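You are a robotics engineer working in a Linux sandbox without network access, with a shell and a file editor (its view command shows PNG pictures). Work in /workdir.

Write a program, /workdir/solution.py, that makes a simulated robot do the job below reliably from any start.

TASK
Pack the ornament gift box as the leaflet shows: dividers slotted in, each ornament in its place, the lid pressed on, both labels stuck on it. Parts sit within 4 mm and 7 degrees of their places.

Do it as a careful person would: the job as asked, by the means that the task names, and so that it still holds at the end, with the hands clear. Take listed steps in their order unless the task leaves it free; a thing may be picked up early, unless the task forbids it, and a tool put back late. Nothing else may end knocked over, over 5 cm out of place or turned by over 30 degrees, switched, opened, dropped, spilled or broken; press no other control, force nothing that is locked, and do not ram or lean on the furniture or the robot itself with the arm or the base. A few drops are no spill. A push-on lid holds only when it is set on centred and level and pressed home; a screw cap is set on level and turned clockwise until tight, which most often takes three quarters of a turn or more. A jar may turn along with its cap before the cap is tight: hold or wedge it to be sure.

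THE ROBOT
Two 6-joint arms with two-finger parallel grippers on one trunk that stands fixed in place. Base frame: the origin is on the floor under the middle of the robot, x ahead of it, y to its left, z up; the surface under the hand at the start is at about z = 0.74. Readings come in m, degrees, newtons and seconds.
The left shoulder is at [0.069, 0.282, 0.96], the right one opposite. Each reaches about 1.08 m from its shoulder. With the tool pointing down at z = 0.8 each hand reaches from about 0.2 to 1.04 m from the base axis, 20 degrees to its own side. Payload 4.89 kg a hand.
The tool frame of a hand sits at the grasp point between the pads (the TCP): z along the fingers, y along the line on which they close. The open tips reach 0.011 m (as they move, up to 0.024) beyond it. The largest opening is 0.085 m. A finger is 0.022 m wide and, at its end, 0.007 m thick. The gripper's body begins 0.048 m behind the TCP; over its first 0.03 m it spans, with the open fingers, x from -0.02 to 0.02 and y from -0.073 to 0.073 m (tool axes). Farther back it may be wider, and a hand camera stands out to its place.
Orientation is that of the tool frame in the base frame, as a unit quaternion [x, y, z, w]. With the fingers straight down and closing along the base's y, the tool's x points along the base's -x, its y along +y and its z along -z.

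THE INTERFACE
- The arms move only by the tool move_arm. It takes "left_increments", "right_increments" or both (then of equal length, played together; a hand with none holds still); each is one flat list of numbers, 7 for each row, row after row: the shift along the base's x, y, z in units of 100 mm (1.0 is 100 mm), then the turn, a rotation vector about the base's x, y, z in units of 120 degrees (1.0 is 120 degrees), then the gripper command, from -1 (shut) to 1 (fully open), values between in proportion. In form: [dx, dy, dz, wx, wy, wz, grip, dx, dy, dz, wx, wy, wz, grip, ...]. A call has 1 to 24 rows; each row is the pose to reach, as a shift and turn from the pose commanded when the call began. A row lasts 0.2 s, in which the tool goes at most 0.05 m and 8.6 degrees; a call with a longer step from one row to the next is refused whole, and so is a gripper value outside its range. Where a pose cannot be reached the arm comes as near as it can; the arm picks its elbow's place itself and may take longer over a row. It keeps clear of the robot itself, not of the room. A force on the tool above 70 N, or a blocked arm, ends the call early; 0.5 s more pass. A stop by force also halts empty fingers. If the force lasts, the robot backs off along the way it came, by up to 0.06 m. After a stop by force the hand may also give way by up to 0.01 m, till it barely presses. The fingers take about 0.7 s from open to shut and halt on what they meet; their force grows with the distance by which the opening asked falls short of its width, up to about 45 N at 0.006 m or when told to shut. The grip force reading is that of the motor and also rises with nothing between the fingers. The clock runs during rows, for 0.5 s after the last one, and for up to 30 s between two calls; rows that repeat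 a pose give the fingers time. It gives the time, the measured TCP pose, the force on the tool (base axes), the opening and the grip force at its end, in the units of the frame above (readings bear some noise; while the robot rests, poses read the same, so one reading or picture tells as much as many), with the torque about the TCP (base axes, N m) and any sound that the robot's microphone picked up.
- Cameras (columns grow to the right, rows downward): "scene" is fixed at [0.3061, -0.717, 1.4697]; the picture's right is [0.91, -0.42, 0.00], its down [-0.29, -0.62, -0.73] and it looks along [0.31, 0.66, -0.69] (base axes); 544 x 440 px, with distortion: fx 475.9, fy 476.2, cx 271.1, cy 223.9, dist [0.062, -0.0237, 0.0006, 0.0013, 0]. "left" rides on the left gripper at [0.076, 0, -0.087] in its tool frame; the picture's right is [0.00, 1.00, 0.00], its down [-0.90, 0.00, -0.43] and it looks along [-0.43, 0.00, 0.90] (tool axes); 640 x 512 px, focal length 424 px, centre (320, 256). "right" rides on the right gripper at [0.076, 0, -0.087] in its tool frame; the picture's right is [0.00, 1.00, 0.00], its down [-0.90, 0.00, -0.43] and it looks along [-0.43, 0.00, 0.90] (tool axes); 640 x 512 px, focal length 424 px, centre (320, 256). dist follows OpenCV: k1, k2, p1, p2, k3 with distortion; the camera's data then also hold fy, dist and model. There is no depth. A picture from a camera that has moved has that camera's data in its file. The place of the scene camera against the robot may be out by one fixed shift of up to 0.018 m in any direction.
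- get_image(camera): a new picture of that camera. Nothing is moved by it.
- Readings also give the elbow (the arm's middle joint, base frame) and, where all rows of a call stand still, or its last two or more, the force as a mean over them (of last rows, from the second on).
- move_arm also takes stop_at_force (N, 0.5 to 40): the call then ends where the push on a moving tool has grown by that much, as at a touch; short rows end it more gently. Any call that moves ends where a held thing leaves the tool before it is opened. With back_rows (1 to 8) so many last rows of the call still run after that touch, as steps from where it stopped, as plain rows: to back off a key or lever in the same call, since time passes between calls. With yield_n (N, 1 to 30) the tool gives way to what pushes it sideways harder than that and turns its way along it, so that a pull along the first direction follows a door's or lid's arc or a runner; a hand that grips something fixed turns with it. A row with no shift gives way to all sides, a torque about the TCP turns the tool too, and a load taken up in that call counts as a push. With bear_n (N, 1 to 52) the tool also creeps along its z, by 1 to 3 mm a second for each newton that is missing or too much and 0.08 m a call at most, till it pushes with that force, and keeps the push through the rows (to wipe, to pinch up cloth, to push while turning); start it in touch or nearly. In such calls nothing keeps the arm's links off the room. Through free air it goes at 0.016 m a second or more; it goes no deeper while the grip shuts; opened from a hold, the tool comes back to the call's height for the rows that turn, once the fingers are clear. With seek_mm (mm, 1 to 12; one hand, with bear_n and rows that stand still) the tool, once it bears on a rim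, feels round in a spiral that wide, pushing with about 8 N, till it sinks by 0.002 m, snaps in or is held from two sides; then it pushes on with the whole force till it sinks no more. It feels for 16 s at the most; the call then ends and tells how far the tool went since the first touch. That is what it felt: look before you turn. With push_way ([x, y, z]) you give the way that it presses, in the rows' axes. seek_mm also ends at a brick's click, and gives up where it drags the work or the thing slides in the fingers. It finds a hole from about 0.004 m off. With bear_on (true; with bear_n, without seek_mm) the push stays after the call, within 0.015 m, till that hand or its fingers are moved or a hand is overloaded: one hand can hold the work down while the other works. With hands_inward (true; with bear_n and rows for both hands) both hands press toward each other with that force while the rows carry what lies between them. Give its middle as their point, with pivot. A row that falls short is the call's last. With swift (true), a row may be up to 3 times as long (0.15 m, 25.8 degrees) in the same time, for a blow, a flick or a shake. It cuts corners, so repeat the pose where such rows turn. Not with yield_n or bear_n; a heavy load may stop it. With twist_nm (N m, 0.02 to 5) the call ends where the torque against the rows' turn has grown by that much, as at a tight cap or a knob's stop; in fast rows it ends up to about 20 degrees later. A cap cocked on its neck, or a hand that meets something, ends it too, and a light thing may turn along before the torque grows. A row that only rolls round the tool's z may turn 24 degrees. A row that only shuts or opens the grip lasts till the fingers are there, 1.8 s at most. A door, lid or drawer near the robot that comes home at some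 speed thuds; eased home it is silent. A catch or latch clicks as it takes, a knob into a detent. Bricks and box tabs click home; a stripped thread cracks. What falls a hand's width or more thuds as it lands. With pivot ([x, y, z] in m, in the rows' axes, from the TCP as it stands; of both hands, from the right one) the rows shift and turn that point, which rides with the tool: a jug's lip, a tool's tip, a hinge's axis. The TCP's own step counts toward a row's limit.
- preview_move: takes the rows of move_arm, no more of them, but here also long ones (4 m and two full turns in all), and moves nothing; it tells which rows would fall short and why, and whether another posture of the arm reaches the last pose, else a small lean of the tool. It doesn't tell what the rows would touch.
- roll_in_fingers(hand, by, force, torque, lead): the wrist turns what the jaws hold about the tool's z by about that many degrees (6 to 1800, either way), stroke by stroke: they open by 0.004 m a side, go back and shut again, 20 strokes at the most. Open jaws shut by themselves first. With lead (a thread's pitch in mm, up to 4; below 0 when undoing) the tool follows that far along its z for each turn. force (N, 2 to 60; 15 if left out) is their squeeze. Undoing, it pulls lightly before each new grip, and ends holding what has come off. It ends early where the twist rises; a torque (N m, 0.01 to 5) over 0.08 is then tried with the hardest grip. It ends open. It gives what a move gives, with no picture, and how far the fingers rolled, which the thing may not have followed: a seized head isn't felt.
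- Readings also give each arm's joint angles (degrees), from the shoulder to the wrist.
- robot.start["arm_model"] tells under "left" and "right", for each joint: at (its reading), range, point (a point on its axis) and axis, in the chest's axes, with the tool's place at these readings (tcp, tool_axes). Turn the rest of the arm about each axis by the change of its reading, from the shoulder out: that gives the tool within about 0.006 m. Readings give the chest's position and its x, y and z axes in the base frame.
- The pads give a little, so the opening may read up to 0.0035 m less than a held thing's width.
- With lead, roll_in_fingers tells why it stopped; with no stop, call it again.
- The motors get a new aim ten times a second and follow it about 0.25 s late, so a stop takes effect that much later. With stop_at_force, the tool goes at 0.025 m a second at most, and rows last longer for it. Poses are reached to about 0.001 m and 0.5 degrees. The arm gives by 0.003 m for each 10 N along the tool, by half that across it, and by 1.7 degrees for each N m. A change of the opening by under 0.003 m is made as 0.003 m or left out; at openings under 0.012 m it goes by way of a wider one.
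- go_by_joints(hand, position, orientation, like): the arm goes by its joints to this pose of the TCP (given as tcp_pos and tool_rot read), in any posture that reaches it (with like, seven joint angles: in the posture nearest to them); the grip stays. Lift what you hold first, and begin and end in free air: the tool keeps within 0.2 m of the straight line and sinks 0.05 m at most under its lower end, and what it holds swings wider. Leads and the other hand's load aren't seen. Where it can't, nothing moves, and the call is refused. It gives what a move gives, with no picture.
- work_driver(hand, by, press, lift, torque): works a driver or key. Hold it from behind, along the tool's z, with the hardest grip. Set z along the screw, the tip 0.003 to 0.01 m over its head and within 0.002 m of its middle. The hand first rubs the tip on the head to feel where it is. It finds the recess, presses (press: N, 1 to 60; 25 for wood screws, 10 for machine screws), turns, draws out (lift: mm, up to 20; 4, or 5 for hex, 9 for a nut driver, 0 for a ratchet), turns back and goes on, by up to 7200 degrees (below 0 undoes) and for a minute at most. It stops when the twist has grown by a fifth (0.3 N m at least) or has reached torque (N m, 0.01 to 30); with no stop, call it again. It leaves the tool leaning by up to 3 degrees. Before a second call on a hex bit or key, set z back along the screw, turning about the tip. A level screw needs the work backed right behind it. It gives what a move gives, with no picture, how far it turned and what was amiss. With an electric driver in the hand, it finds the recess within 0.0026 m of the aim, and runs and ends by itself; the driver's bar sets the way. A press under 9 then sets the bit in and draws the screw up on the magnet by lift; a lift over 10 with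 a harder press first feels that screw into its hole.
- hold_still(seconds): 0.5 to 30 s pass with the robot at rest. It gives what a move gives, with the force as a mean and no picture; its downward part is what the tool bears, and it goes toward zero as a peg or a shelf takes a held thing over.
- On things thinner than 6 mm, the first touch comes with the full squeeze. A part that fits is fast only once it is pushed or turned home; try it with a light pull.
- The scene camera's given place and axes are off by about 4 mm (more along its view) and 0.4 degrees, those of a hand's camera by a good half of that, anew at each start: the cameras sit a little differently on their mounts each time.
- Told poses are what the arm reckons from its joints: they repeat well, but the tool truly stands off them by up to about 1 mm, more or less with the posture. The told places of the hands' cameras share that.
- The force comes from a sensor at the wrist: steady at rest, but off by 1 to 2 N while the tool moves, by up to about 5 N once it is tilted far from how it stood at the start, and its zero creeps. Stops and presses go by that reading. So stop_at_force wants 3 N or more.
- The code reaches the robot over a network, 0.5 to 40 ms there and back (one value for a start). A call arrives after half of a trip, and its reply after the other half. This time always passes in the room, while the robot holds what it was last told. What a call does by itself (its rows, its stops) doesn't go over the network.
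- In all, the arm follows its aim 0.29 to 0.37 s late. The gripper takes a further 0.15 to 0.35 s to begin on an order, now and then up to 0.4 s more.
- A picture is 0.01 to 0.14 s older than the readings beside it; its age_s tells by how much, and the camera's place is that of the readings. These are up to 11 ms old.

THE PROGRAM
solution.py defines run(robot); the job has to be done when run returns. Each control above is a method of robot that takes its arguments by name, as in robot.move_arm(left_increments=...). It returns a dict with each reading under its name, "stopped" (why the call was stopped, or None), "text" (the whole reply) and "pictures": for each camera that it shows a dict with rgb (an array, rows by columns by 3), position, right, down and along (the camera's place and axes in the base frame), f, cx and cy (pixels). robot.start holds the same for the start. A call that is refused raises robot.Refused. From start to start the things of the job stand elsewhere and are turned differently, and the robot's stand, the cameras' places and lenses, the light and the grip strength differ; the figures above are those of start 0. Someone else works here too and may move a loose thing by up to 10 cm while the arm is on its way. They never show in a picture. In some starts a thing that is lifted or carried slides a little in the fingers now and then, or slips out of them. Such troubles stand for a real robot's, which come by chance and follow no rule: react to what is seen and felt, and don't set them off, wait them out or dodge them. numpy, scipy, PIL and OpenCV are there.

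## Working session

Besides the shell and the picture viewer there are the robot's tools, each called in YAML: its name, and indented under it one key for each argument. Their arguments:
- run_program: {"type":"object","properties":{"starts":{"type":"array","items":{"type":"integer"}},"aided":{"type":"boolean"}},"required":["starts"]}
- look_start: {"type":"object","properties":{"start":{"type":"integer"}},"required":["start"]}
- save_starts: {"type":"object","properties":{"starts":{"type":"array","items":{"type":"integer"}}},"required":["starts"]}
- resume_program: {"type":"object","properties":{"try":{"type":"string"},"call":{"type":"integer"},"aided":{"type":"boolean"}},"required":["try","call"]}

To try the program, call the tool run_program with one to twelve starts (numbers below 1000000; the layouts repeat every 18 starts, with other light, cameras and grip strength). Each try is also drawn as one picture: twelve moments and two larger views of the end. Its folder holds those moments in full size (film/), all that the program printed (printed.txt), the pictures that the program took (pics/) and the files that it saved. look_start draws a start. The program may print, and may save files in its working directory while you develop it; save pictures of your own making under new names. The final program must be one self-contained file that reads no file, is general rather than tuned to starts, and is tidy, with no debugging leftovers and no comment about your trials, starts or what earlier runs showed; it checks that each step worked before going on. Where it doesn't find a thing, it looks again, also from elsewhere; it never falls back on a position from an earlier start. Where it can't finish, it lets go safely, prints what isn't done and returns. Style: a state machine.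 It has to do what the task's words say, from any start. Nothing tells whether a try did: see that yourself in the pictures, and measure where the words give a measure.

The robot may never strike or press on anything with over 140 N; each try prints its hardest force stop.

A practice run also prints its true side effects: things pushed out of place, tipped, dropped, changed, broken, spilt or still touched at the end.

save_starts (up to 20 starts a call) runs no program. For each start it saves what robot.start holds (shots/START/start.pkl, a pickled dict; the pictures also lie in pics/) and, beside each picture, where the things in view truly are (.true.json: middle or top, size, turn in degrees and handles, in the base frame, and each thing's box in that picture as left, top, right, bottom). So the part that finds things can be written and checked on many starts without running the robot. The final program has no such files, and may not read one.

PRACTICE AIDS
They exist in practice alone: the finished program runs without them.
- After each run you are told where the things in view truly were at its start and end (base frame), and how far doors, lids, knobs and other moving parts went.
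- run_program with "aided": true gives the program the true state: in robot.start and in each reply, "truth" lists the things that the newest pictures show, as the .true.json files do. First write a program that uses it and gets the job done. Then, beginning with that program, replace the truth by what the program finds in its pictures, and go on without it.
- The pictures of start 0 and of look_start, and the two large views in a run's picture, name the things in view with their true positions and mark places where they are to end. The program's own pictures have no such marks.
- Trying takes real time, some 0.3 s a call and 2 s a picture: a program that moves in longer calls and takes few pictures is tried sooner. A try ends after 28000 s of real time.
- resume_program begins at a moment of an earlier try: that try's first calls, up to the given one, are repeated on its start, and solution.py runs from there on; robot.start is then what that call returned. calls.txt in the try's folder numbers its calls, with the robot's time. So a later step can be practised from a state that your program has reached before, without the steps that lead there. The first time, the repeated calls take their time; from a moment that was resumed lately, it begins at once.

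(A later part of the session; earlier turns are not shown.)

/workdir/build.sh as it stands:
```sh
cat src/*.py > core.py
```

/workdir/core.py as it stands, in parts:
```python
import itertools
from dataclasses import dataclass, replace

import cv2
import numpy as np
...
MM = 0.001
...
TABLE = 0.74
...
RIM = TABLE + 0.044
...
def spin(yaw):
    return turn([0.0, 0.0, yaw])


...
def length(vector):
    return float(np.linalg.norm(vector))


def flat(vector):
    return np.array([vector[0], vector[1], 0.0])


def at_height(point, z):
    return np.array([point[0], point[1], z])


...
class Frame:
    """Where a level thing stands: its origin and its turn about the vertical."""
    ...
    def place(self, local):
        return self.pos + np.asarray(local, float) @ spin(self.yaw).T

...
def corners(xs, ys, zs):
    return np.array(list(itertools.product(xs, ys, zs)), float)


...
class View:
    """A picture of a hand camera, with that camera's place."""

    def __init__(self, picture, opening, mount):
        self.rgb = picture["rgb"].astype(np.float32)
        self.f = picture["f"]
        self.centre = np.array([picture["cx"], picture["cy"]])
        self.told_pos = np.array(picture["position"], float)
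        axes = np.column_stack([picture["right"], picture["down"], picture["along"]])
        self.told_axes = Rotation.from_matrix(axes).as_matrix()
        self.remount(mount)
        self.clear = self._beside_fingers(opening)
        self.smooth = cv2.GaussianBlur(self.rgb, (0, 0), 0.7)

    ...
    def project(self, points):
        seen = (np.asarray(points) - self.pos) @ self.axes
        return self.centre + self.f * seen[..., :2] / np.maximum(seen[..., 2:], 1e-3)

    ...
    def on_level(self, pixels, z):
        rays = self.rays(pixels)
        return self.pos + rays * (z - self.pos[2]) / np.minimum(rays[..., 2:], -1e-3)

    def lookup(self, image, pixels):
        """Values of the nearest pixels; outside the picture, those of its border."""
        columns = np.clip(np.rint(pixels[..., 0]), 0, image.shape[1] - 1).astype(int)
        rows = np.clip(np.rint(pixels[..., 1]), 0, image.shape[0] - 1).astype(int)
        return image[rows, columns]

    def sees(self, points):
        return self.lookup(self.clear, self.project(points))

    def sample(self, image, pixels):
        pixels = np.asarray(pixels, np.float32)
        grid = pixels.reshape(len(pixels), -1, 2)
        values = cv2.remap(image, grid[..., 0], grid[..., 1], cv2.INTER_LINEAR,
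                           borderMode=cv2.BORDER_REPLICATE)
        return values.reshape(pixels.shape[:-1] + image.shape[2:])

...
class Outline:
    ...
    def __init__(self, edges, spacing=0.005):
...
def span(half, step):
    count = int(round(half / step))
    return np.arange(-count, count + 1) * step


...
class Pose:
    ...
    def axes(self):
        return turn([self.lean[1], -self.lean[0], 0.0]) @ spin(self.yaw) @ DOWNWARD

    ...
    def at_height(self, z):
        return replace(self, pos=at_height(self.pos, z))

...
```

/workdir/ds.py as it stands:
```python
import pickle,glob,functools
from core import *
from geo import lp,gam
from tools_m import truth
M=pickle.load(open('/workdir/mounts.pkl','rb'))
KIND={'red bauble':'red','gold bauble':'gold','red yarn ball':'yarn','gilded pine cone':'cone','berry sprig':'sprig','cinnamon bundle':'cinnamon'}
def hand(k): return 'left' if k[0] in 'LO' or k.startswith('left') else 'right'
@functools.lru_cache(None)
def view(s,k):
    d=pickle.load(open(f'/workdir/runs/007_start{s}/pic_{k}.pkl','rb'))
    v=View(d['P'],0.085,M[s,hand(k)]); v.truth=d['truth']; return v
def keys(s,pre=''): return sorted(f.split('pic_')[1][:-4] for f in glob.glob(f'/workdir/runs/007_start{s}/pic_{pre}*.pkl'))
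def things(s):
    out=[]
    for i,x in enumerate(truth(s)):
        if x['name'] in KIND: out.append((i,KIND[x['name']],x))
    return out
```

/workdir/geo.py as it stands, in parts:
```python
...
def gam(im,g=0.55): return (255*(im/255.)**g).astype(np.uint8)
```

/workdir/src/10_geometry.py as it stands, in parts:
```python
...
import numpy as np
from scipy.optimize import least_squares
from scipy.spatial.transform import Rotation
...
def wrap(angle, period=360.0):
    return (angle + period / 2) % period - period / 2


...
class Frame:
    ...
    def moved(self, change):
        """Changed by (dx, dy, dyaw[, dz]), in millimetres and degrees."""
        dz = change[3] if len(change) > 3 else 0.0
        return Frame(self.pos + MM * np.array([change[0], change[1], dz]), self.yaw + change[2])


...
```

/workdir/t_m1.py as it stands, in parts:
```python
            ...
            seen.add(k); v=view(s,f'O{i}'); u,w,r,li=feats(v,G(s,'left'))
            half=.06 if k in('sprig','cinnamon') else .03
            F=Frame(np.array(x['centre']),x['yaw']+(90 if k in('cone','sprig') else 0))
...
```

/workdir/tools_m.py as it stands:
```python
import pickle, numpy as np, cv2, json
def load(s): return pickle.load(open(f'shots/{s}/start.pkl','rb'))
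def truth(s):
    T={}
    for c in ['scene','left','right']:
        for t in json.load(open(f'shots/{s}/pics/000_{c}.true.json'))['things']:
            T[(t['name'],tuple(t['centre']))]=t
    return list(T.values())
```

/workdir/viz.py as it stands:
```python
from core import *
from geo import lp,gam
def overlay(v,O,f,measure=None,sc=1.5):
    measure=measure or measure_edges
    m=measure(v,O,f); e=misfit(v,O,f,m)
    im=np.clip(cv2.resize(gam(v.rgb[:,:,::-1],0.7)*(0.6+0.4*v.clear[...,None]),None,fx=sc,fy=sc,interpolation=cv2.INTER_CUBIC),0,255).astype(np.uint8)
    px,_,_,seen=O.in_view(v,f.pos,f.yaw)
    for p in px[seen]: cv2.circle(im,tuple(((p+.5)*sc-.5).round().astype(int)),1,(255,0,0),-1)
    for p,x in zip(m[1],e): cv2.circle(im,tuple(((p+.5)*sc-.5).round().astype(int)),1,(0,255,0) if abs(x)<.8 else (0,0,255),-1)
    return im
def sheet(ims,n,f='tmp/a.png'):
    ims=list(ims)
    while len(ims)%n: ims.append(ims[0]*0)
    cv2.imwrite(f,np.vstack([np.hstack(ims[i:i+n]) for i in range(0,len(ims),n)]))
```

View /workdir/tmp/a.png

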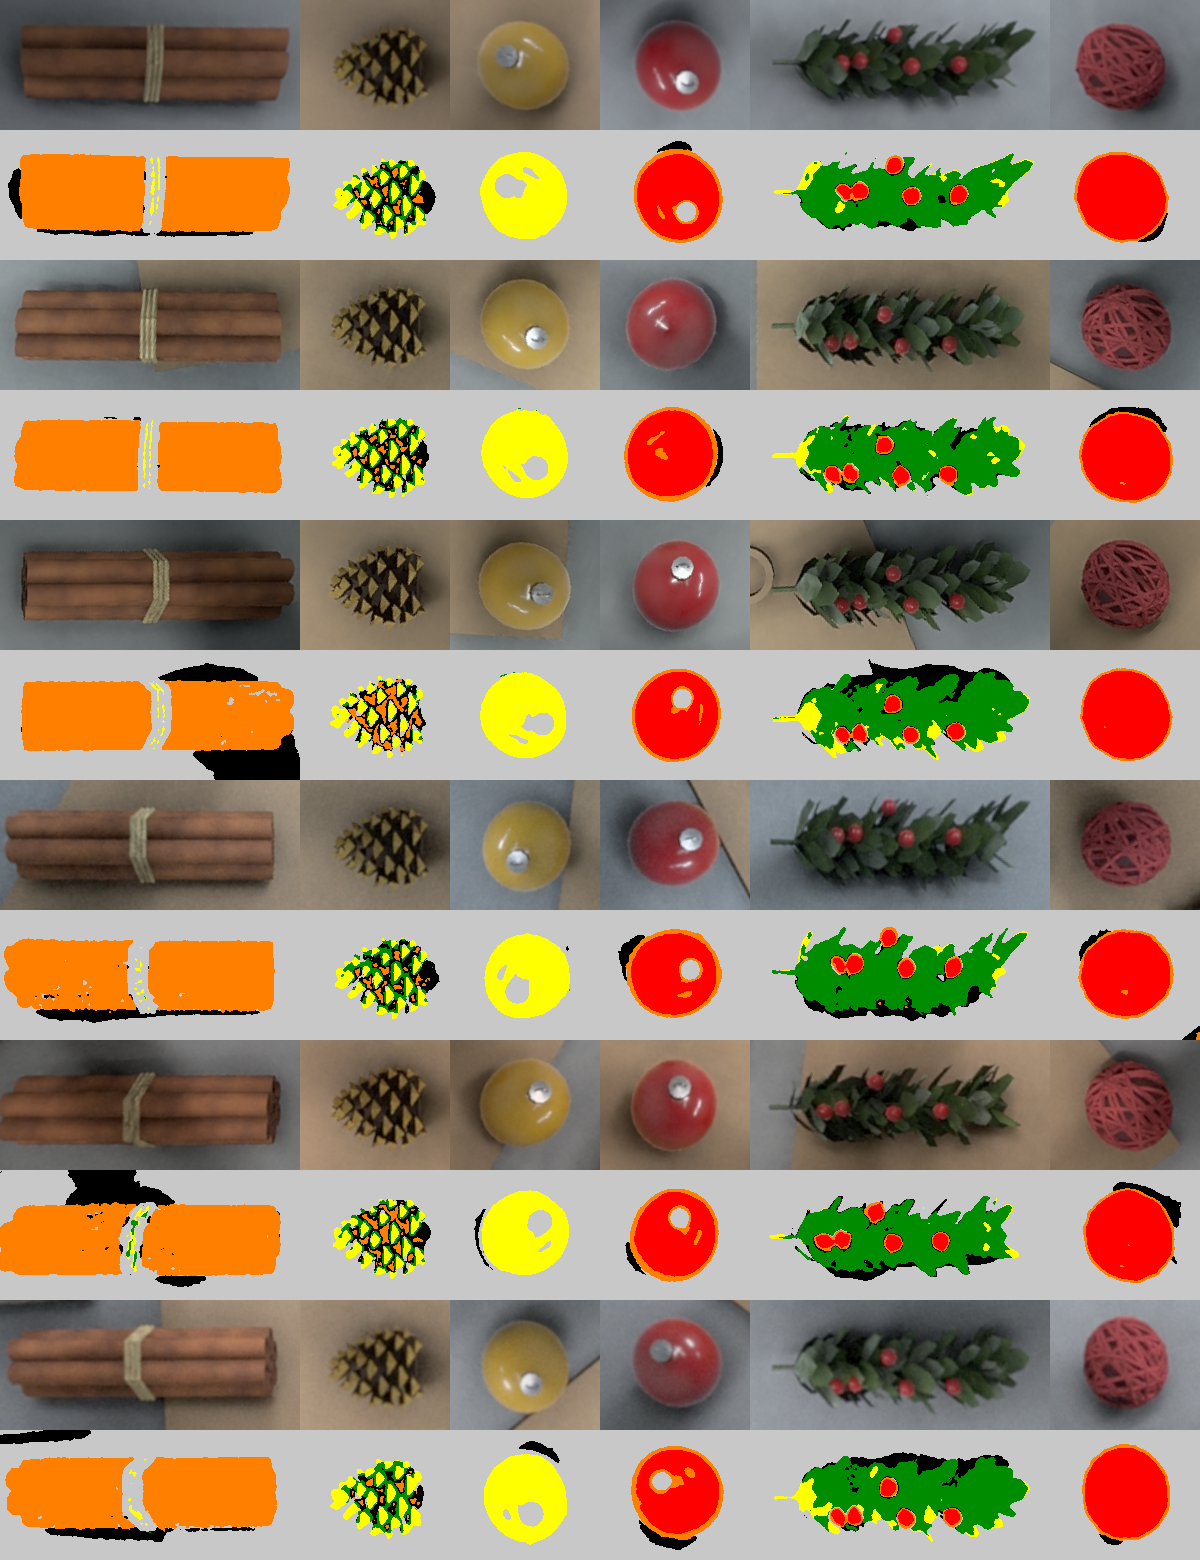

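```bash
cd /workdir && python - <<'E'
from ds import *
import glob
for s in range(9):
    seen={}
    for k in keys(s):
        for x in view(s,k).truth or []:
            if x['name'] not in KIND and 'tray' not in x['name']: seen[x['name']+str(x['centre'][0] if 'short' in x['name'] else '')]=x
    print(s,[(n[:14],x['centre'],x['size'] if s==0 else '',x['yaw']) for n,x in seen.items() if 'divider' not in n or 'rack' in n or 'long' in n])
ims=[]
for s in (2,3,9,10,11,12,13,15,16):
    im=cv2.imread(f'shots/{s}/pics/000_scene.png'); im=gam(im,.7).copy(); cv2.putText(im,str(s),(5,430),0,.8,(0,255,255),2); ims.append(im)
from viz import sheet
sheet(ims,3)
E
```

```text
0 [('long divider', [0.795, -0.017, 0.764], [0.216, 0.003, 0.036], -89.0)]
1 [('long divider', [0.84, -0.054, 0.764], '', -100.0)]
2 [('long divider', [0.673, -0.016, 0.764], '', -73.0)]
3 [('long divider', [0.659, -0.07, 0.764], '', -90.0)]
4 [('long divider', [0.894, -0.064, 0.764], '', -90.0)]
5 [('long divider', [0.893, -0.009, 0.764], '', -87.0), ('striped price ', [0.74, -0.247, 0.78], '', -20.0)]
6 [('long divider', [0.838, -0.016, 0.764], '', -90.0)]
7 [('long divider', [0.794, 0.014, 0.764], '', -95.0)]
8 [('long divider', [0.829, -0.058, 0.764], '', -79.0)]
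```

View /workdir/tmp/a.png

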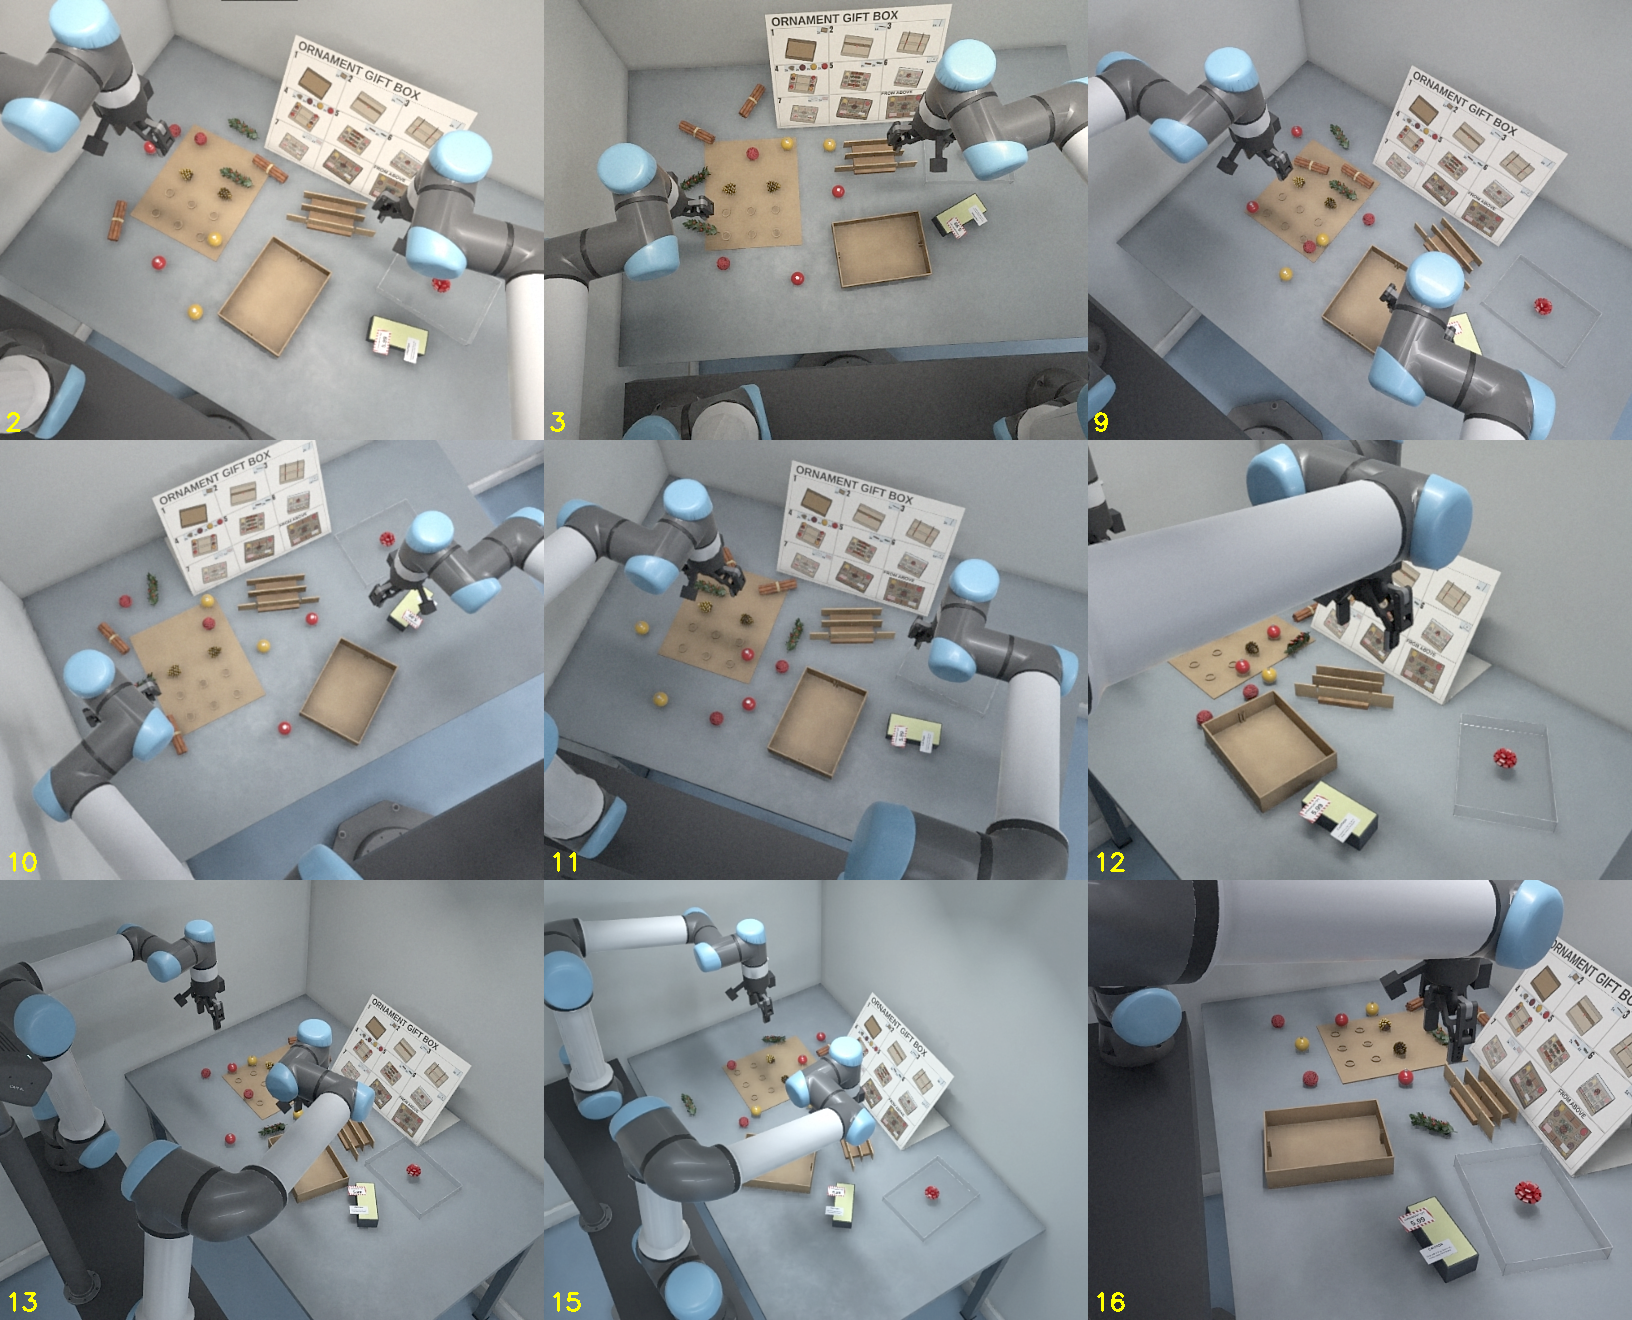

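```bash
cd /workdir && python - <<'E'
import re
p='src/10_geometry.py'; s=open(p).read()
s=s.replace("from dataclasses import dataclass, replace\n","from dataclasses import dataclass, replace\nfrom functools import cached_property\n")
open(p,'w').write(s)
p='src/20_view.py'; s=open(p).read()
s=s.replace('''    def __init__(self, picture, opening, mount):
        self.rgb''','''    def __init__(self, picture, opening, mount, grey=None):
        self.grey = grey
        self.rgb''')
s+='''
    def scale(self, point):
        """Pixels to a metre at a point."""
        return self.f / ((point - self.pos) @ self.axes[:, 2])

    @cached_property
    def colours(self):
        """Masks of the colours that stand out from both the grey table and kraft card."""
        logs = np.log(self.smooth + 4) - self.grey
        warm, blue = logs[..., 0] - logs[..., 1], logs[..., 2] - logs[..., 1]
        redness, light = warm + 0.8 * blue, logs.max(-1)
        return {"red": redness > 0.55,
                "brown": (redness > 0.11) & (redness <= 0.55) & (blue < -0.1),
                "gold": (redness < -0.15) & (warm > 0.06),
                "green": (redness < -0.13) & (warm <= 0.06) & (light < -0.25),
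                "lime": (redness < -0.13) & (warm <= 0.06) & (light > 0.1),
                "kraft": (np.abs(redness) < 0.11) & (blue < -0.14),
                "silver": (np.abs(warm) < 0.13) & (np.abs(blue) < 0.2)}


def table_grey(views):
    """The logarithm of the bare table's colour, as one camera sees it."""
    spots = corners(np.arange(0.35, 0.95, 0.005), np.arange(-0.5, 0.55, 0.005), (TABLE,))
    logs = np.vstack([np.log(v.lookup(v.smooth, v.project(spots[v.sees(spots)])) + 4) for v in views])
    coolness = logs[:, 2] - logs[:, 0]
    return np.median(logs[np.abs(coolness - np.percentile(coolness, 85)) < 0.08], 0)
'''
open(p,'w').write(s)
E
cat > src/27_ornaments.py <<'E'


# ------------------------------------------------------------------ seeing ornaments

@dataclass
class Shape:
    """An ornament as a body of revolution about its own x, lying on its side."""
    colour: str
    profile: list          # (place along x, radius) in millimetres
    rest: float            # height of its middle over what it lies on
    rough: bool = None     # tells it from the other round thing of its colour
    gaps: float = 0.0      # size of the gaps between its coloured parts

    @cached_property
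    def points(self):
        angles = np.radians(np.arange(0, 360, 10))
        return MM * np.array([(s, r * np.cos(a), r * np.sin(a)) for s, r in self.profile for a in angles])

    @property
    def half(self):
        return self.points.max(0)


def ball(radius):
    return [(radius * np.cos(a), radius * np.sin(a)) for a in np.radians(np.arange(0, 181, 10))]


SHAPES = {
    "red": Shape("red", ball(17.5), 0.0175, False),
    "gold": Shape("gold", ball(17.5), 0.0175, False),
    "yarn": Shape("red", ball(16.5), 0.016, True),
    "cone": Shape("gold", [(-19, 6), (-14, 13), (-6, 15.5), (2, 14), (11, 9), (18, 2)], 0.0148, True, 0.005),
    "cinnamon": Shape("brown", [(-50, 13), (50, 13)], 0.012, gaps=0.003),
    "sprig": Shape("green", [(-48, 5), (-36, 12), (0, 14), (28, 13), (40, 5)], 0.014, gaps=0.007),
}
BAUBLES = ("red", "gold")
BALLS = BAUBLES + ("yarn",)


@dataclass(eq=False)
class Thing:
    kind: str
    frame: Frame


def disc(size):
    return cv2.getStructuringElement(cv2.MORPH_ELLIPSE, (int(size) | 1,) * 2)


def solid(view, shape, point):
    """The mask of a shape's colour, with its gaps filled as is right for a thing at that point."""
    mask = view.colours[shape.colour].astype(np.uint8)
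    if shape.colour == "brown":
        mask = cv2.morphologyEx(mask, cv2.MORPH_OPEN, disc(0.003 * view.scale(point)))
    return cv2.morphologyEx(mask, cv2.MORPH_CLOSE, disc(max(shape.gaps, 0.002) * view.scale(point)))


def roughness(view, point):
    """How much the brightness changes from one millimetre to the next on a round thing."""
    middle, size = view.project(point), 0.011 * view.scale(point)
    patch = np.log(view.sample(view.rgb[..., 0], middle + size * np.dstack(np.meshgrid(*[span(1, 0.05)] * 2))) + 10)
    return float(np.median(np.abs(cv2.GaussianBlur(patch, (0, 0), 1.2) - cv2.GaussianBlur(patch, (0, 0), 3.5))))


def stencil(shape, yaw, cell):
    """A kernel that gives the share of a shape that is coloured, less half that of its surround."""
    offsets = span(shape.half[0] + 0.012, cell)
    local = np.dstack([*np.meshgrid(offsets, offsets, indexing="ij"), np.zeros((len(offsets),) * 2)]) @ spin(yaw)
    places, radii = MM * np.array(sorted(shape.profile)).T
    inside = np.abs(local[..., 1]) < np.interp(local[..., 0], places, radii, left=-1, right=-1) - MM
    margin, around = (cv2.dilate(inside.astype(np.uint8), disc(2 * w / cell)) > 0 for w in (0.005, 0.01))
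    around &= ~margin
    return (inside / inside.sum() - 0.5 * around / around.sum()).astype(np.float32)


def spot_ornaments(view, level=TABLE + 0.017, cell=0.002):
    """All that looks like an ornament in a picture, the plainest first."""
    rows, columns = view.clear.shape
    covered = view.on_level(corners((0, columns), (0, rows), (0,))[:, :2], level)
    low, high = np.maximum(covered.min(0)[:2], (0.15, -0.75)), np.minimum(covered.max(0)[:2], (1.3, 0.8))
    xs, ys = np.arange(low[0], high[0], cell), np.arange(low[1], high[1], cell)
    grid = np.dstack([*np.meshgrid(xs, ys, indexing="ij"), np.full((len(xs), len(ys)), level)])
    pixels = view.project(grid)
    seen, found = view.lookup(view.clear, pixels), []
    for kind, shape in SHAPES.items():
        mask = solid(view, shape, view.on_level(view.centre, level)).astype(np.float32)
        plan = view.sample(mask, pixels) * seen
        yaws = np.arange(0, 180, 7.5) if shape.half[0] > 0.03 else [0.0]
        scores = np.array([cv2.filter2D(plan, -1, stencil(shape, yaw, cell)) for yaw in yaws])
        best = scores.max(0)
        for i, j in np.argwhere((best > 0.5) & (best == cv2.dilate(best, disc(0.02 / cell)))):
            if shape.rough is None or shape.rough == (roughness(view, grid[i, j]) > 0.02):
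                found.append((best[i, j], Thing(kind, Frame(grid[i, j], float(yaws[scores[:, i, j].argmax()])))))
    things = []
    for score, thing in sorted(found, key=lambda f: -f[0]):
        if all((np.abs(t.frame.local(thing.frame.pos)) > SHAPES[t.kind].half + 0.006).any() for t in things):
            thing.score = score
            things.append(thing)
    return things
E
sh build.sh; cat > ds.py <<'E'
import pickle,glob,functools
from core import *
from geo import lp,gam
from tools_m import truth
np.set_printoptions(precision=3,suppress=True,linewidth=200)
M=pickle.load(open('/workdir/mounts.pkl','rb'))
KIND={'red bauble':'red','gold bauble':'gold','red yarn ball':'yarn','gilded pine cone':'cone','berry sprig':'sprig','cinnamon bundle':'cinnamon'}
def hand(k): return 'left' if k[0] in 'LO' or k.startswith('left') else 'right'
def raw(s,k):
    d=pickle.load(open(f'/workdir/runs/007_start{s}/pic_{k}.pkl','rb'))
    v=View(d['P'],0.085,M[s,hand(k)]); v.truth=d['truth']; return v
@functools.lru_cache(None)
def G(s,h): return table_grey([raw(s,k) for k in (('L1','L2') if h=='left' else ('R1','R2','R3'))])
@functools.lru_cache(40)
def view(s,k):
    v=raw(s,k); v.grey=G(s,hand(k)); return v
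def keys(s,pre=''): return sorted(f.split('pic_')[1][:-4] for f in glob.glob(f'/workdir/runs/007_start{s}/pic_{pre}*.pkl'))
def things(s):
    out=[]
    for i,x in enumerate(truth(s)):
        if x['name'] in KIND: out.append((i,KIND[x['name']],x))
    return out
E
cat > t_spot.py <<'E'
from ds import *
import time,collections
R=collections.defaultdict(list); t0=time.time(); n=0
for s in range(9):
    for k in ['L1','L2','R1','R2','R3']+keys(s,'O')[::3]:
        v=view(s,k); T=[(KIND[x['name']],np.array(x['centre'])) for x in v.truth if x['name'] in KIND]; found=spot_ornaments(v); n+=1
        T+=[(kk,np.array(x['centre'])) for i,kk,x in things(s) if all(length(c-x['centre'])>.02 for _,c in T)]
        for t in found:
            d,kk=min((length(flat(c-t.frame.pos)),kk) for kk,c in T)
            if d<.015 and kk==t.kind: R[kk,k[0]=='O'].append((t.score,d*1000,roughness(v,t.frame.pos)))
            else: print('false',s,k,t.kind,t.frame.pos[:2],'%.2f r %.3f near %s %.3f'%(t.score,roughness(v,t.frame.pos),kk,d))
        for kk,c in T:
            h=SHAPES[kk].half[0]
            if v.sees(c+corners((-h,0,h),(-h,0,h),(0,))).all() and not any(t.kind==kk and length(flat(c-t.frame.pos))<.015 for t in found): print('miss',s,k,kk,c,'%.3f'%roughness(v,c))
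for k,a in sorted(R.items()): a=np.array(a); print(k,len(a),'min',a.min(0),'med',np.median(a,0),'max',a.max(0))
print((time.time()-t0)/n)
E
python t_spot.py > tmp/o.txt; grep -c false tmp/o.txt; grep -c miss tmp/o.txt; grep -v false tmp/o.txt | tail -40; grep false tmp/o.txt | awk '{print $4}' | sort | uniq -c
```

```text
33
7
miss 1 R3 cone [0.773 0.2   0.759] 0.159
miss 4 L1 red [0.552 0.286 0.76 ] 0.021
miss 4 R3 cone [0.811 0.25  0.759] 0.143
miss 5 L1 red [0.562 0.324 0.76 ] 0.022
miss 6 R3 red [0.657 0.098 0.76 ] 0.022
miss 7 R3 cone [0.723 0.25  0.759] 0.176
miss 8 R3 cone [0.773 0.2   0.759] 0.150
('cinnamon', False) 22 min [0.549 0.671 0.032] med [0.883 1.891 0.053] max [0.913 8.254 0.067]
('cinnamon', True) 21 min [0.711 0.453 0.047] med [0.903 1.996 0.06 ] max [0.926 8.407 0.074]
('cone', False) 37 min [0.565 2.924 0.114] med [0.807 6.401 0.161] max [ 0.939 11.102  0.314]
('cone', True) 30 min [0.522 2.407 0.183] med [0.8   6.013 0.311] max [0.941 9.512 0.381]
('gold', False) 45 min [0.783 0.453 0.007] med [0.88  2.529 0.01 ] max [0.914 5.836 0.016]
('gold', True) 16 min [0.515 0.776 0.008] med [0.888 1.972 0.009] max [0.906 5.349 0.011]
('red', False) 32 min [0.552 0.004 0.011] med [0.871 1.905 0.014] max [0.96  5.285 0.019]
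('red', True) 17 min [0.876 0.485 0.007] med [0.896 1.703 0.013] max [0.974 4.628 0.015]
('sprig', False) 27 min [0.554 0.384 0.058] med [0.716 6.671 0.1  ] max [ 0.804 12.392  0.159]
('sprig', True) 10 min [0.508 1.145 0.068] med [0.781 6.655 0.135] max [ 0.849 13.266  0.202]
('yarn', False) 36 min [0.59  0.188 0.023] med [0.99  1.891 0.039] max [0.998 9.996 0.07 ]
('yarn', True) 14 min [0.562 0.628 0.06 ] med [0.931 3.22  0.088] max [1.    9.231 0.107]
0.2391464239285316
      7 cinnamon
      1 cone
      1 red
      5 sprig
     19 yarn
```

```bash
cd /workdir && grep false tmp/o.txt | cut -c7-; cat > t_fit.py <<'E'
from ds import *
from viz import sheet
ims=[]
for s,k,c in ((1,'R3',(.773,.2,.759)),(4,'L1',(.552,.286,.76)),(7,'R3',(.723,.25,.759))):
    v=view(s,k); p=v.project(np.array(c)).astype(int); im=v.rgb[::,::,::-1].copy(); m=im*0+200
    for n,col in (('red',(0,0,255)),('brown',(0,128,255)),('gold',(0,255,255)),('green',(0,140,0))): m[v.colours[n]]=col
    for a in (im,m): ims.append(cv2.resize(cv2.getRectSubPix(a.astype(np.uint8),(60,60),tuple(map(float,p))),None,fx=4,fy=4,interpolation=0))
sheet(ims,6)
E
python t_fit.py
```

```text
0 R1 yarn [ 0.679 -0.352] 0.92 r 0.039 near sprig 0.439
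0 O4 sprig [0.51  0.077] 0.52 r 0.065 near sprig 0.024
1 L1 cinnamon [0.785 0.443] 0.58 r 0.042 near cinnamon 0.034
1 R1 yarn [ 0.838 -0.479] 0.85 r 0.074 near yarn 0.475
1 R2 yarn [0.569 0.105] 0.89 r 0.022 near red 0.001
1 O13 sprig [0.999 0.313] 0.72 r 0.189 near sprig 0.024
2 R1 yarn [ 0.667 -0.299] 0.90 r 0.040 near cinnamon 0.493
2 R3 yarn [ 0.663 -0.309] 0.82 r 0.097 near cinnamon 0.503
3 L1 cinnamon [0.777 0.388] 0.57 r 0.064 near cinnamon 0.019
3 L1 cinnamon [0.789 0.37 ] 0.52 r 0.010 near cinnamon 0.032
3 L2 yarn [ 0.994 -0.071] 0.54 r 0.034 near gold 0.288
3 L2 cone [ 0.996 -0.031] 0.54 r 0.030 near gold 0.277
3 R1 yarn [ 0.692 -0.318] 0.93 r 0.037 near red 0.363
3 R3 yarn [ 0.69  -0.327] 0.67 r 0.088 near red 0.370
3 O10 cinnamon [0.769 0.371] 0.55 r 0.093 near cinnamon 0.037
4 L1 yarn [0.552 0.287] 0.87 r 0.021 near red 0.001
4 R1 yarn [ 0.911 -0.307] 0.82 r 0.084 near gold 0.335
4 R3 yarn [ 0.905 -0.329] 0.84 r 0.093 near gold 0.353
5 L1 yarn [0.564 0.322] 0.87 r 0.023 near red 0.003
5 L1 cinnamon [0.794 0.442] 0.64 r 0.025 near cinnamon 0.016
5 L1 red [0.806 0.25 ] 0.59 r 0.018 near yarn 0.003
5 O10 sprig [1.007 0.341] 0.53 r 0.101 near sprig 0.023
5 O13 sprig [1.017 0.343] 0.76 r 0.081 near sprig 0.016
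6 R1 yarn [ 0.857 -0.329] 0.86 r 0.045 near yarn 0.430
6 R3 yarn [0.659 0.098] 0.86 r 0.020 near red 0.002
6 R3 yarn [ 0.857 -0.352] 0.78 r 0.057 near yarn 0.452
7 R1 yarn [ 0.698 -0.326] 0.88 r 0.056 near sprig 0.432
7 R3 yarn [1.145 0.169] 0.60 r 0.035 near cinnamon 0.198
7 O7 sprig [0.526 0.093] 0.50 r 0.185 near sprig 0.022
8 R1 yarn [ 0.811 -0.33 ] 0.87 r 0.066 near yarn 0.455
8 R3 yarn [ 0.805 -0.339] 0.85 r 0.135 near yarn 0.466
8 O10 cinnamon [0.893 0.217] 0.57 r 0.076 near cinnamon 0.024
8 O4 cinnamon [0.865 0.212] 0.93 r 0.011 near cinnamon 0.052
```

View /workdir/tmp/a.png

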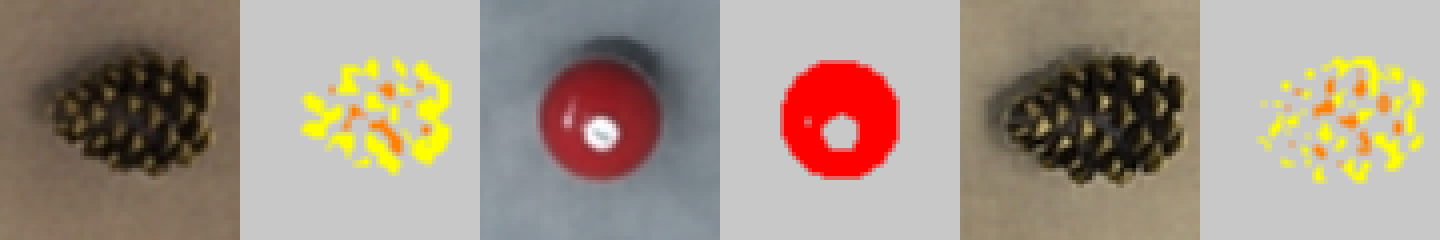

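```bash
cd /workdir && cat > t_fit.py <<'E'
from ds import *
from viz import sheet
import collections
rng=np.random.default_rng(0)
def uw(v,p):
    l=np.log(v.lookup(v.smooth,v.project(p[v.sees(p)]))+4)-v.grey; u,w=l[:,0]-l[:,1],l[:,2]-l[:,1]; return u+.8*w,u,w
for s in range(9):
    t=truth(s)[0]; F=Frame(at_height(t['centre'],RIM),t['yaw']); o='%d'%s
    for h in ('left','right'):
        r,u,w=uw(view(s,h+'T1'),F.place(rng.uniform(-1,1,(3000,3))*[.105,.075,0])); o+=' %s kraft %s'%(h[0],np.percentile(r,[2,50,98]))
    R=[]
    for i,k,x in things(s):
        if k=='cinnamon' and f'O{i}' in keys(s):
            p=rng.uniform(-1,1,(500,3))*[.045,.009,0]; p=p[np.abs(p[:,0])>.01]; R.append(uw(view(s,f'O{i}'),Frame(np.array(x['centre']),x['yaw']).place(p))[0])
    print(o,'cinn',np.percentile(np.concatenate(R),[2,10,50,98]))
def rough(view,point):
    middle,size=view.project(point),0.011*view.scale(point)
    patch=np.log(view.sample(view.rgb[...,0],middle+size*np.dstack(np.meshgrid(*[span(1,0.05)]*2)))+10)
    patch=cv2.GaussianBlur(patch,(0,0),1.0)
    return float(np.median(cv2.morphologyEx(patch,cv2.MORPH_BLACKHAT,disc(9)))),float(np.mean(cv2.morphologyEx(patch,cv2.MORPH_BLACKHAT,disc(7))))
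R=collections.defaultdict(list)
for s in range(9):
    for k in ['L1','L2','R2','R3']+keys(s,'O')[::2]:
        v=view(s,k)
        for x in v.truth:
            kk=KIND.get(x['name']); c=np.array(x['centre'])
            if kk in('red','gold','yarn','cone') and v.sees(c+corners((-.015,.015),(-.015,.015),(0,))).all(): R[kk,k[0]=='O'].append(rough(v,c))
for k,a in sorted(R.items()): a=np.array(a); print(k,len(a),'min',a.min(0),'med',np.median(a,0),'max',a.max(0))
v=view(8,'O4'); im=v.rgb[::,::,::-1].copy(); m=im*0+200
for n,col in (('red',(0,0,255)),('brown',(0,128,255)),('gold',(0,255,255)),('green',(0,140,0))): m[v.colours[n]]=col
sheet([im,m],2)
E
python t_fit.py
```

```text
0 l kraft [-0.021  0.01   0.031] r kraft [-0.028  0.011  0.044] cinn [0.164 0.182 0.215 0.288]
1 l kraft [-0.031  0.009  0.053] r kraft [-0.035  0.019  0.07 ] cinn [0.138 0.172 0.218 0.3  ]
2 l kraft [-0.013  0.016  0.04 ] r kraft [-0.011  0.013  0.033] cinn [0.164 0.186 0.221 0.277]
3 l kraft [-0.019  0.006  0.026] r kraft [-0.008  0.013  0.031] cinn [0.135 0.163 0.206 0.272]
4 l kraft [-0.019  0.013  0.043] r kraft [-0.02   0.008  0.032] cinn [0.165 0.19  0.223 0.293]
5 l kraft [-0.038  0.01   0.059] r kraft [-0.014  0.008  0.032] cinn [0.128 0.162 0.216 0.31 ]
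6 l kraft [-0.021  0.009  0.032] r kraft [-0.044  0.009  0.057] cinn [0.16  0.179 0.216 0.274]
7 l kraft [-0.023  0.009  0.033] r kraft [-0.044  0.013  0.058] cinn [0.116 0.158 0.203 0.283]
8 l kraft [-0.031  0.008  0.045] r kraft [-0.01   0.013  0.035] cinn [0.13  0.171 0.211 0.278]
('cone', False) 36 min [0.087 0.067] med [0.176 0.131] max [0.321 0.204]
('cone', True) 30 min [0.208 0.168] med [0.333 0.245] max [0.464 0.298]
('gold', False) 41 min [0.    0.005] med [0.   0.01] max [0.004 0.026]
('gold', True) 17 min [0.    0.007] med [0.    0.013] max [0.001 0.021]
('red', False) 27 min [0.    0.006] med [0.    0.011] max [0.005 0.018]
('red', True) 20 min [0.    0.005] med [0.    0.014] max [0.005 0.021]
('yarn', False) 29 min [0.003 0.014] med [0.017 0.031] max [0.049 0.064]
('yarn', True) 27 min [0.038 0.057] med [0.052 0.085] max [0.068 0.105][ WARN:0@1.038] global loadsave.cpp:1063 imwrite_ Unsupported depth image for selected encoder is fallbacked to CV_8U.
```

View /workdir/tmp/a.png

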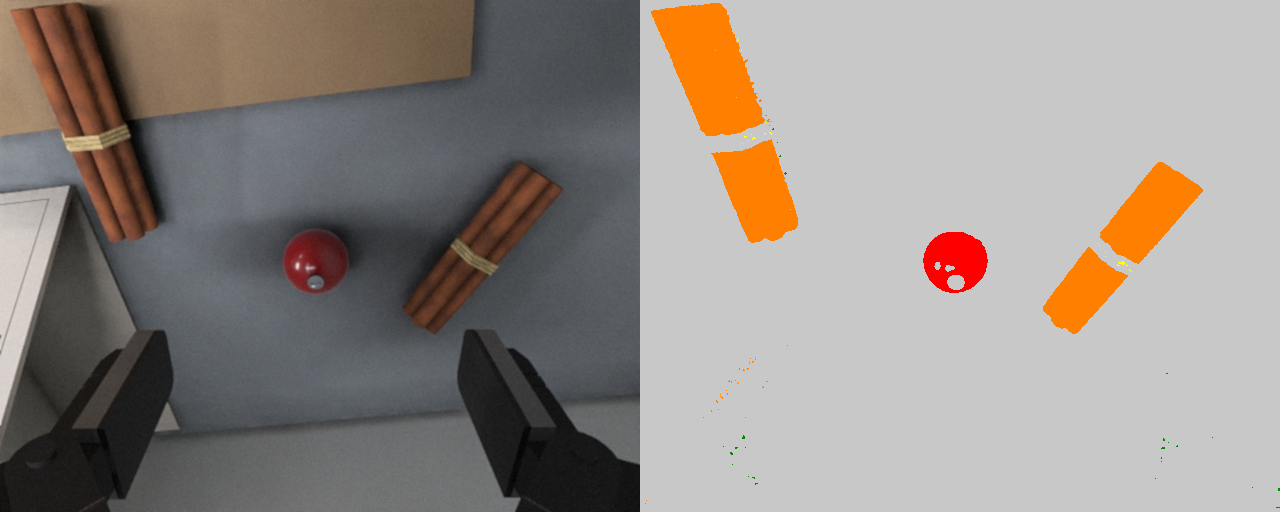

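```bash
cd /workdir && python - <<'E'
p='src/27_ornaments.py'; s=open(p).read()
a=s.index('def roughness'); b=s.index('def stencil')
s=s[:a]+'''def is_rough(view, point):
    """Whether a round thing shows dark gaps all over."""
    offsets = 0.011 * view.scale(point) * np.dstack(np.meshgrid(*[span(1, 0.05)] * 2))
    patch = cv2.GaussianBlur(np.log(view.sample(view.rgb[..., 0], view.project(point) + offsets) + 10), (0, 0), 1)
    return np.median(cv2.morphologyEx(patch, cv2.MORPH_BLACKHAT, disc(9))) > 0.01


'''+s[b:]
s=s.replace("(roughness(view, grid[i, j]) > 0.02)","is_rough(view, grid[i, j])").replace("0.0148, True, 0.005","0.0148, True, 0.008").replace("0.012, gaps=0.003","0.012, gaps=0.011")
s+='''

def depth_outside(mask):
    """For each pixel, how far it lies outside the mask; negative inside."""
    outside, inside = (cv2.distanceTransform(m, cv2.DIST_L2, cv2.DIST_MASK_PRECISE) for m in (1 - mask, mask))
    return cv2.GaussianBlur(np.where(mask > 0, 0.5 - inside, outside - 0.5), (0, 0), 1)


def silhouette(view, points, count=90):
    """Points at even steps along the outline that a convex body shows."""
    pixels = view.project(points)
    ring = cv2.convexHull(pixels.astype(np.float32), returnPoints=False)[:, 0]
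    ring = np.r_[ring, ring[0]]
    run = np.r_[0, np.cumsum(np.linalg.norm(np.diff(pixels[ring], axis=0), axis=1))]
    steps = np.linspace(0, run[-1], count, endpoint=False)
    return np.column_stack([np.interp(steps, run, values) for values in points[ring].T])


def fit_ornament(views, kind, frame, stiffness=(0.1, 0.1, 0.1, 1.0)):
    """Fits an ornament's silhouette: the share of it that agrees, and its frame."""
    shape, start, change = SHAPES[kind], frame, np.zeros(5)
    maps = [depth_outside(solid(view, shape, frame.pos)) / (MM * view.scale(frame.pos)) for view in views]
    stiffness = np.repeat(np.r_[stiffness, 2.0], 8) / 8 ** 0.5
    for loss, scale in (("soft_l1", 2.0), ("soft_l1", 1.0), ("cauchy", 1.0), ("cauchy", 1.0)):
        rims = [silhouette(view, frame.place(shape.points)) for view in views]
        rims = [frame.local(rim[view.sees(rim)]) for view, rim in zip(views, rims)]

        def errors(x):
            parts = [map_coordinates(m, v.project(start.moved(x[:4]).place(rim)).T[::-1], order=1, mode="nearest") - x[4]
                     for v, m, rim in zip(views, maps, rims)]
            return np.concatenate(parts + [stiffness * np.repeat(x, 8)])

        result = least_squares(errors, change, loss=loss, f_scale=scale, ftol=1e-3)
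        change, frame = result.x, start.moved(result.x[:4])
    misses = np.abs(result.fun[:-len(stiffness)])
    return (misses < 1 + shape.gaps / 0.005).sum() / max(len(misses), 30), frame
'''
open(p,'w').write(s)
p='src/10_geometry.py'; s=open(p).read()
s=s.replace("from scipy.optimize","from scipy.ndimage import map_coordinates\nfrom scipy.optimize")
open(p,'w').write(s)
E
sh build.sh; cat > t_fit.py <<'E'
from ds import *
from viz import sheet
import collections,time
R=collections.defaultdict(list); ims=collections.defaultdict(list)
def true_frame(kk,x):
    c=np.array(x['centre'],float)
    if kk in BAUBLES:
        if x['tilt']>5: return None
        c[2]-=.0025
    return Frame(c,x['yaw']-(90 if kk in('cone','sprig') else 0))
def cases():
  for s in range(9):
    for k in keys(s,'O'):
        v=view(s,k)
        for x in v.truth:
            kk=KIND.get(x['name'])
            if not kk: continue
            F=true_frame(kk,x); h=SHAPES[kk].half
            if F and v.sees(F.place(corners((-h[0],0,h[0]),(-h[1],h[1]),(0,)))).all() and length(flat(v.pos-F.pos))<.11: yield s,k,v,kk,F,x
if __name__=='__main__':
  t=time.time()
  for s,k,v,kk,F,x in cases():
    g,f=fit_ornament([v],kk,F.moved([2,-2,5 if kk not in BALLS else 0]),(.02,.02,.02,100))
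    R[kk].append([*F.local(f.pos)[:2]*1000,wrap(f.yaw-F.yaw),g])
    if len(ims[kk])<8 and kk in('cone','sprig','cinnamon'):
        im=gam(v.rgb[...,::-1],.7).copy(); 
        cs=cv2.findContours(solid(v,SHAPES[kk],F.pos),cv2.RETR_EXTERNAL,cv2.CHAIN_APPROX_NONE)[0]; cv2.drawContours(im,cs,-1,(255,255,0))
        for p in v.project(silhouette(v,f.place(SHAPES[kk].points))): im[int(p[1]+.5)%512,int(p[0]+.5)%640]=(255,0,255)
        n=110 if kk=='cone' else 220
        ims[kk].append(cv2.resize(cv2.getRectSubPix(im,(n,n),tuple(map(float,v.project(F.pos).round()))),(220,220),interpolation=0))
  for k,a in R.items(): a=np.array(a); print(k,len(a),'mean',a.mean(0),'sd',a.std(0),'min',a.min(0),'max',a.max(0))
  print(time.time()-t)
  sheet(sum(ims.values(),[]),8)
E
python t_fit.py
```

```text
gold 28 mean [ 0.312  0.187 -0.289  0.99 ] sd [0.572 0.703 0.973 0.017] min [-0.975 -1.517 -2.017  0.933] max [1.273 1.269 1.942 1.   ]
cone 34 mean [-0.747  0.018  0.303  0.957] sd [0.777 0.504 1.533 0.044] min [-2.348 -1.016 -3.562  0.867] max [0.738 0.813 2.997 1.   ]
sprig 16 mean [1.271 0.141 0.467 0.874] sd [1.879 0.676 1.386 0.041] min [-2.132 -1.57  -1.396  0.811] max [5.175 1.288 4.338 0.956]
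cinnamon 14 mean [-0.267  0.062  0.195  0.998] sd [0.738 0.513 0.422 0.004] min [-1.567 -0.587 -0.646  0.989] max [1.224 1.018 1.015 1.   ]
red 24 mean [-0.034  0.089 -0.033  1.   ] sd [0.653 0.957 0.965 0.   ] min [-1.327 -1.671 -1.976  1.   ] max [1.304 1.951 1.749 1.   ]
yarn 29 mean [-0.009 -0.044 -0.655  1.   ] sd [0.59  0.655 2.286 0.002] min [ -1.411  -1.284 -12.115   0.989] max [1.179 1.261 1.125 1.   ]
3.611107587814331
```

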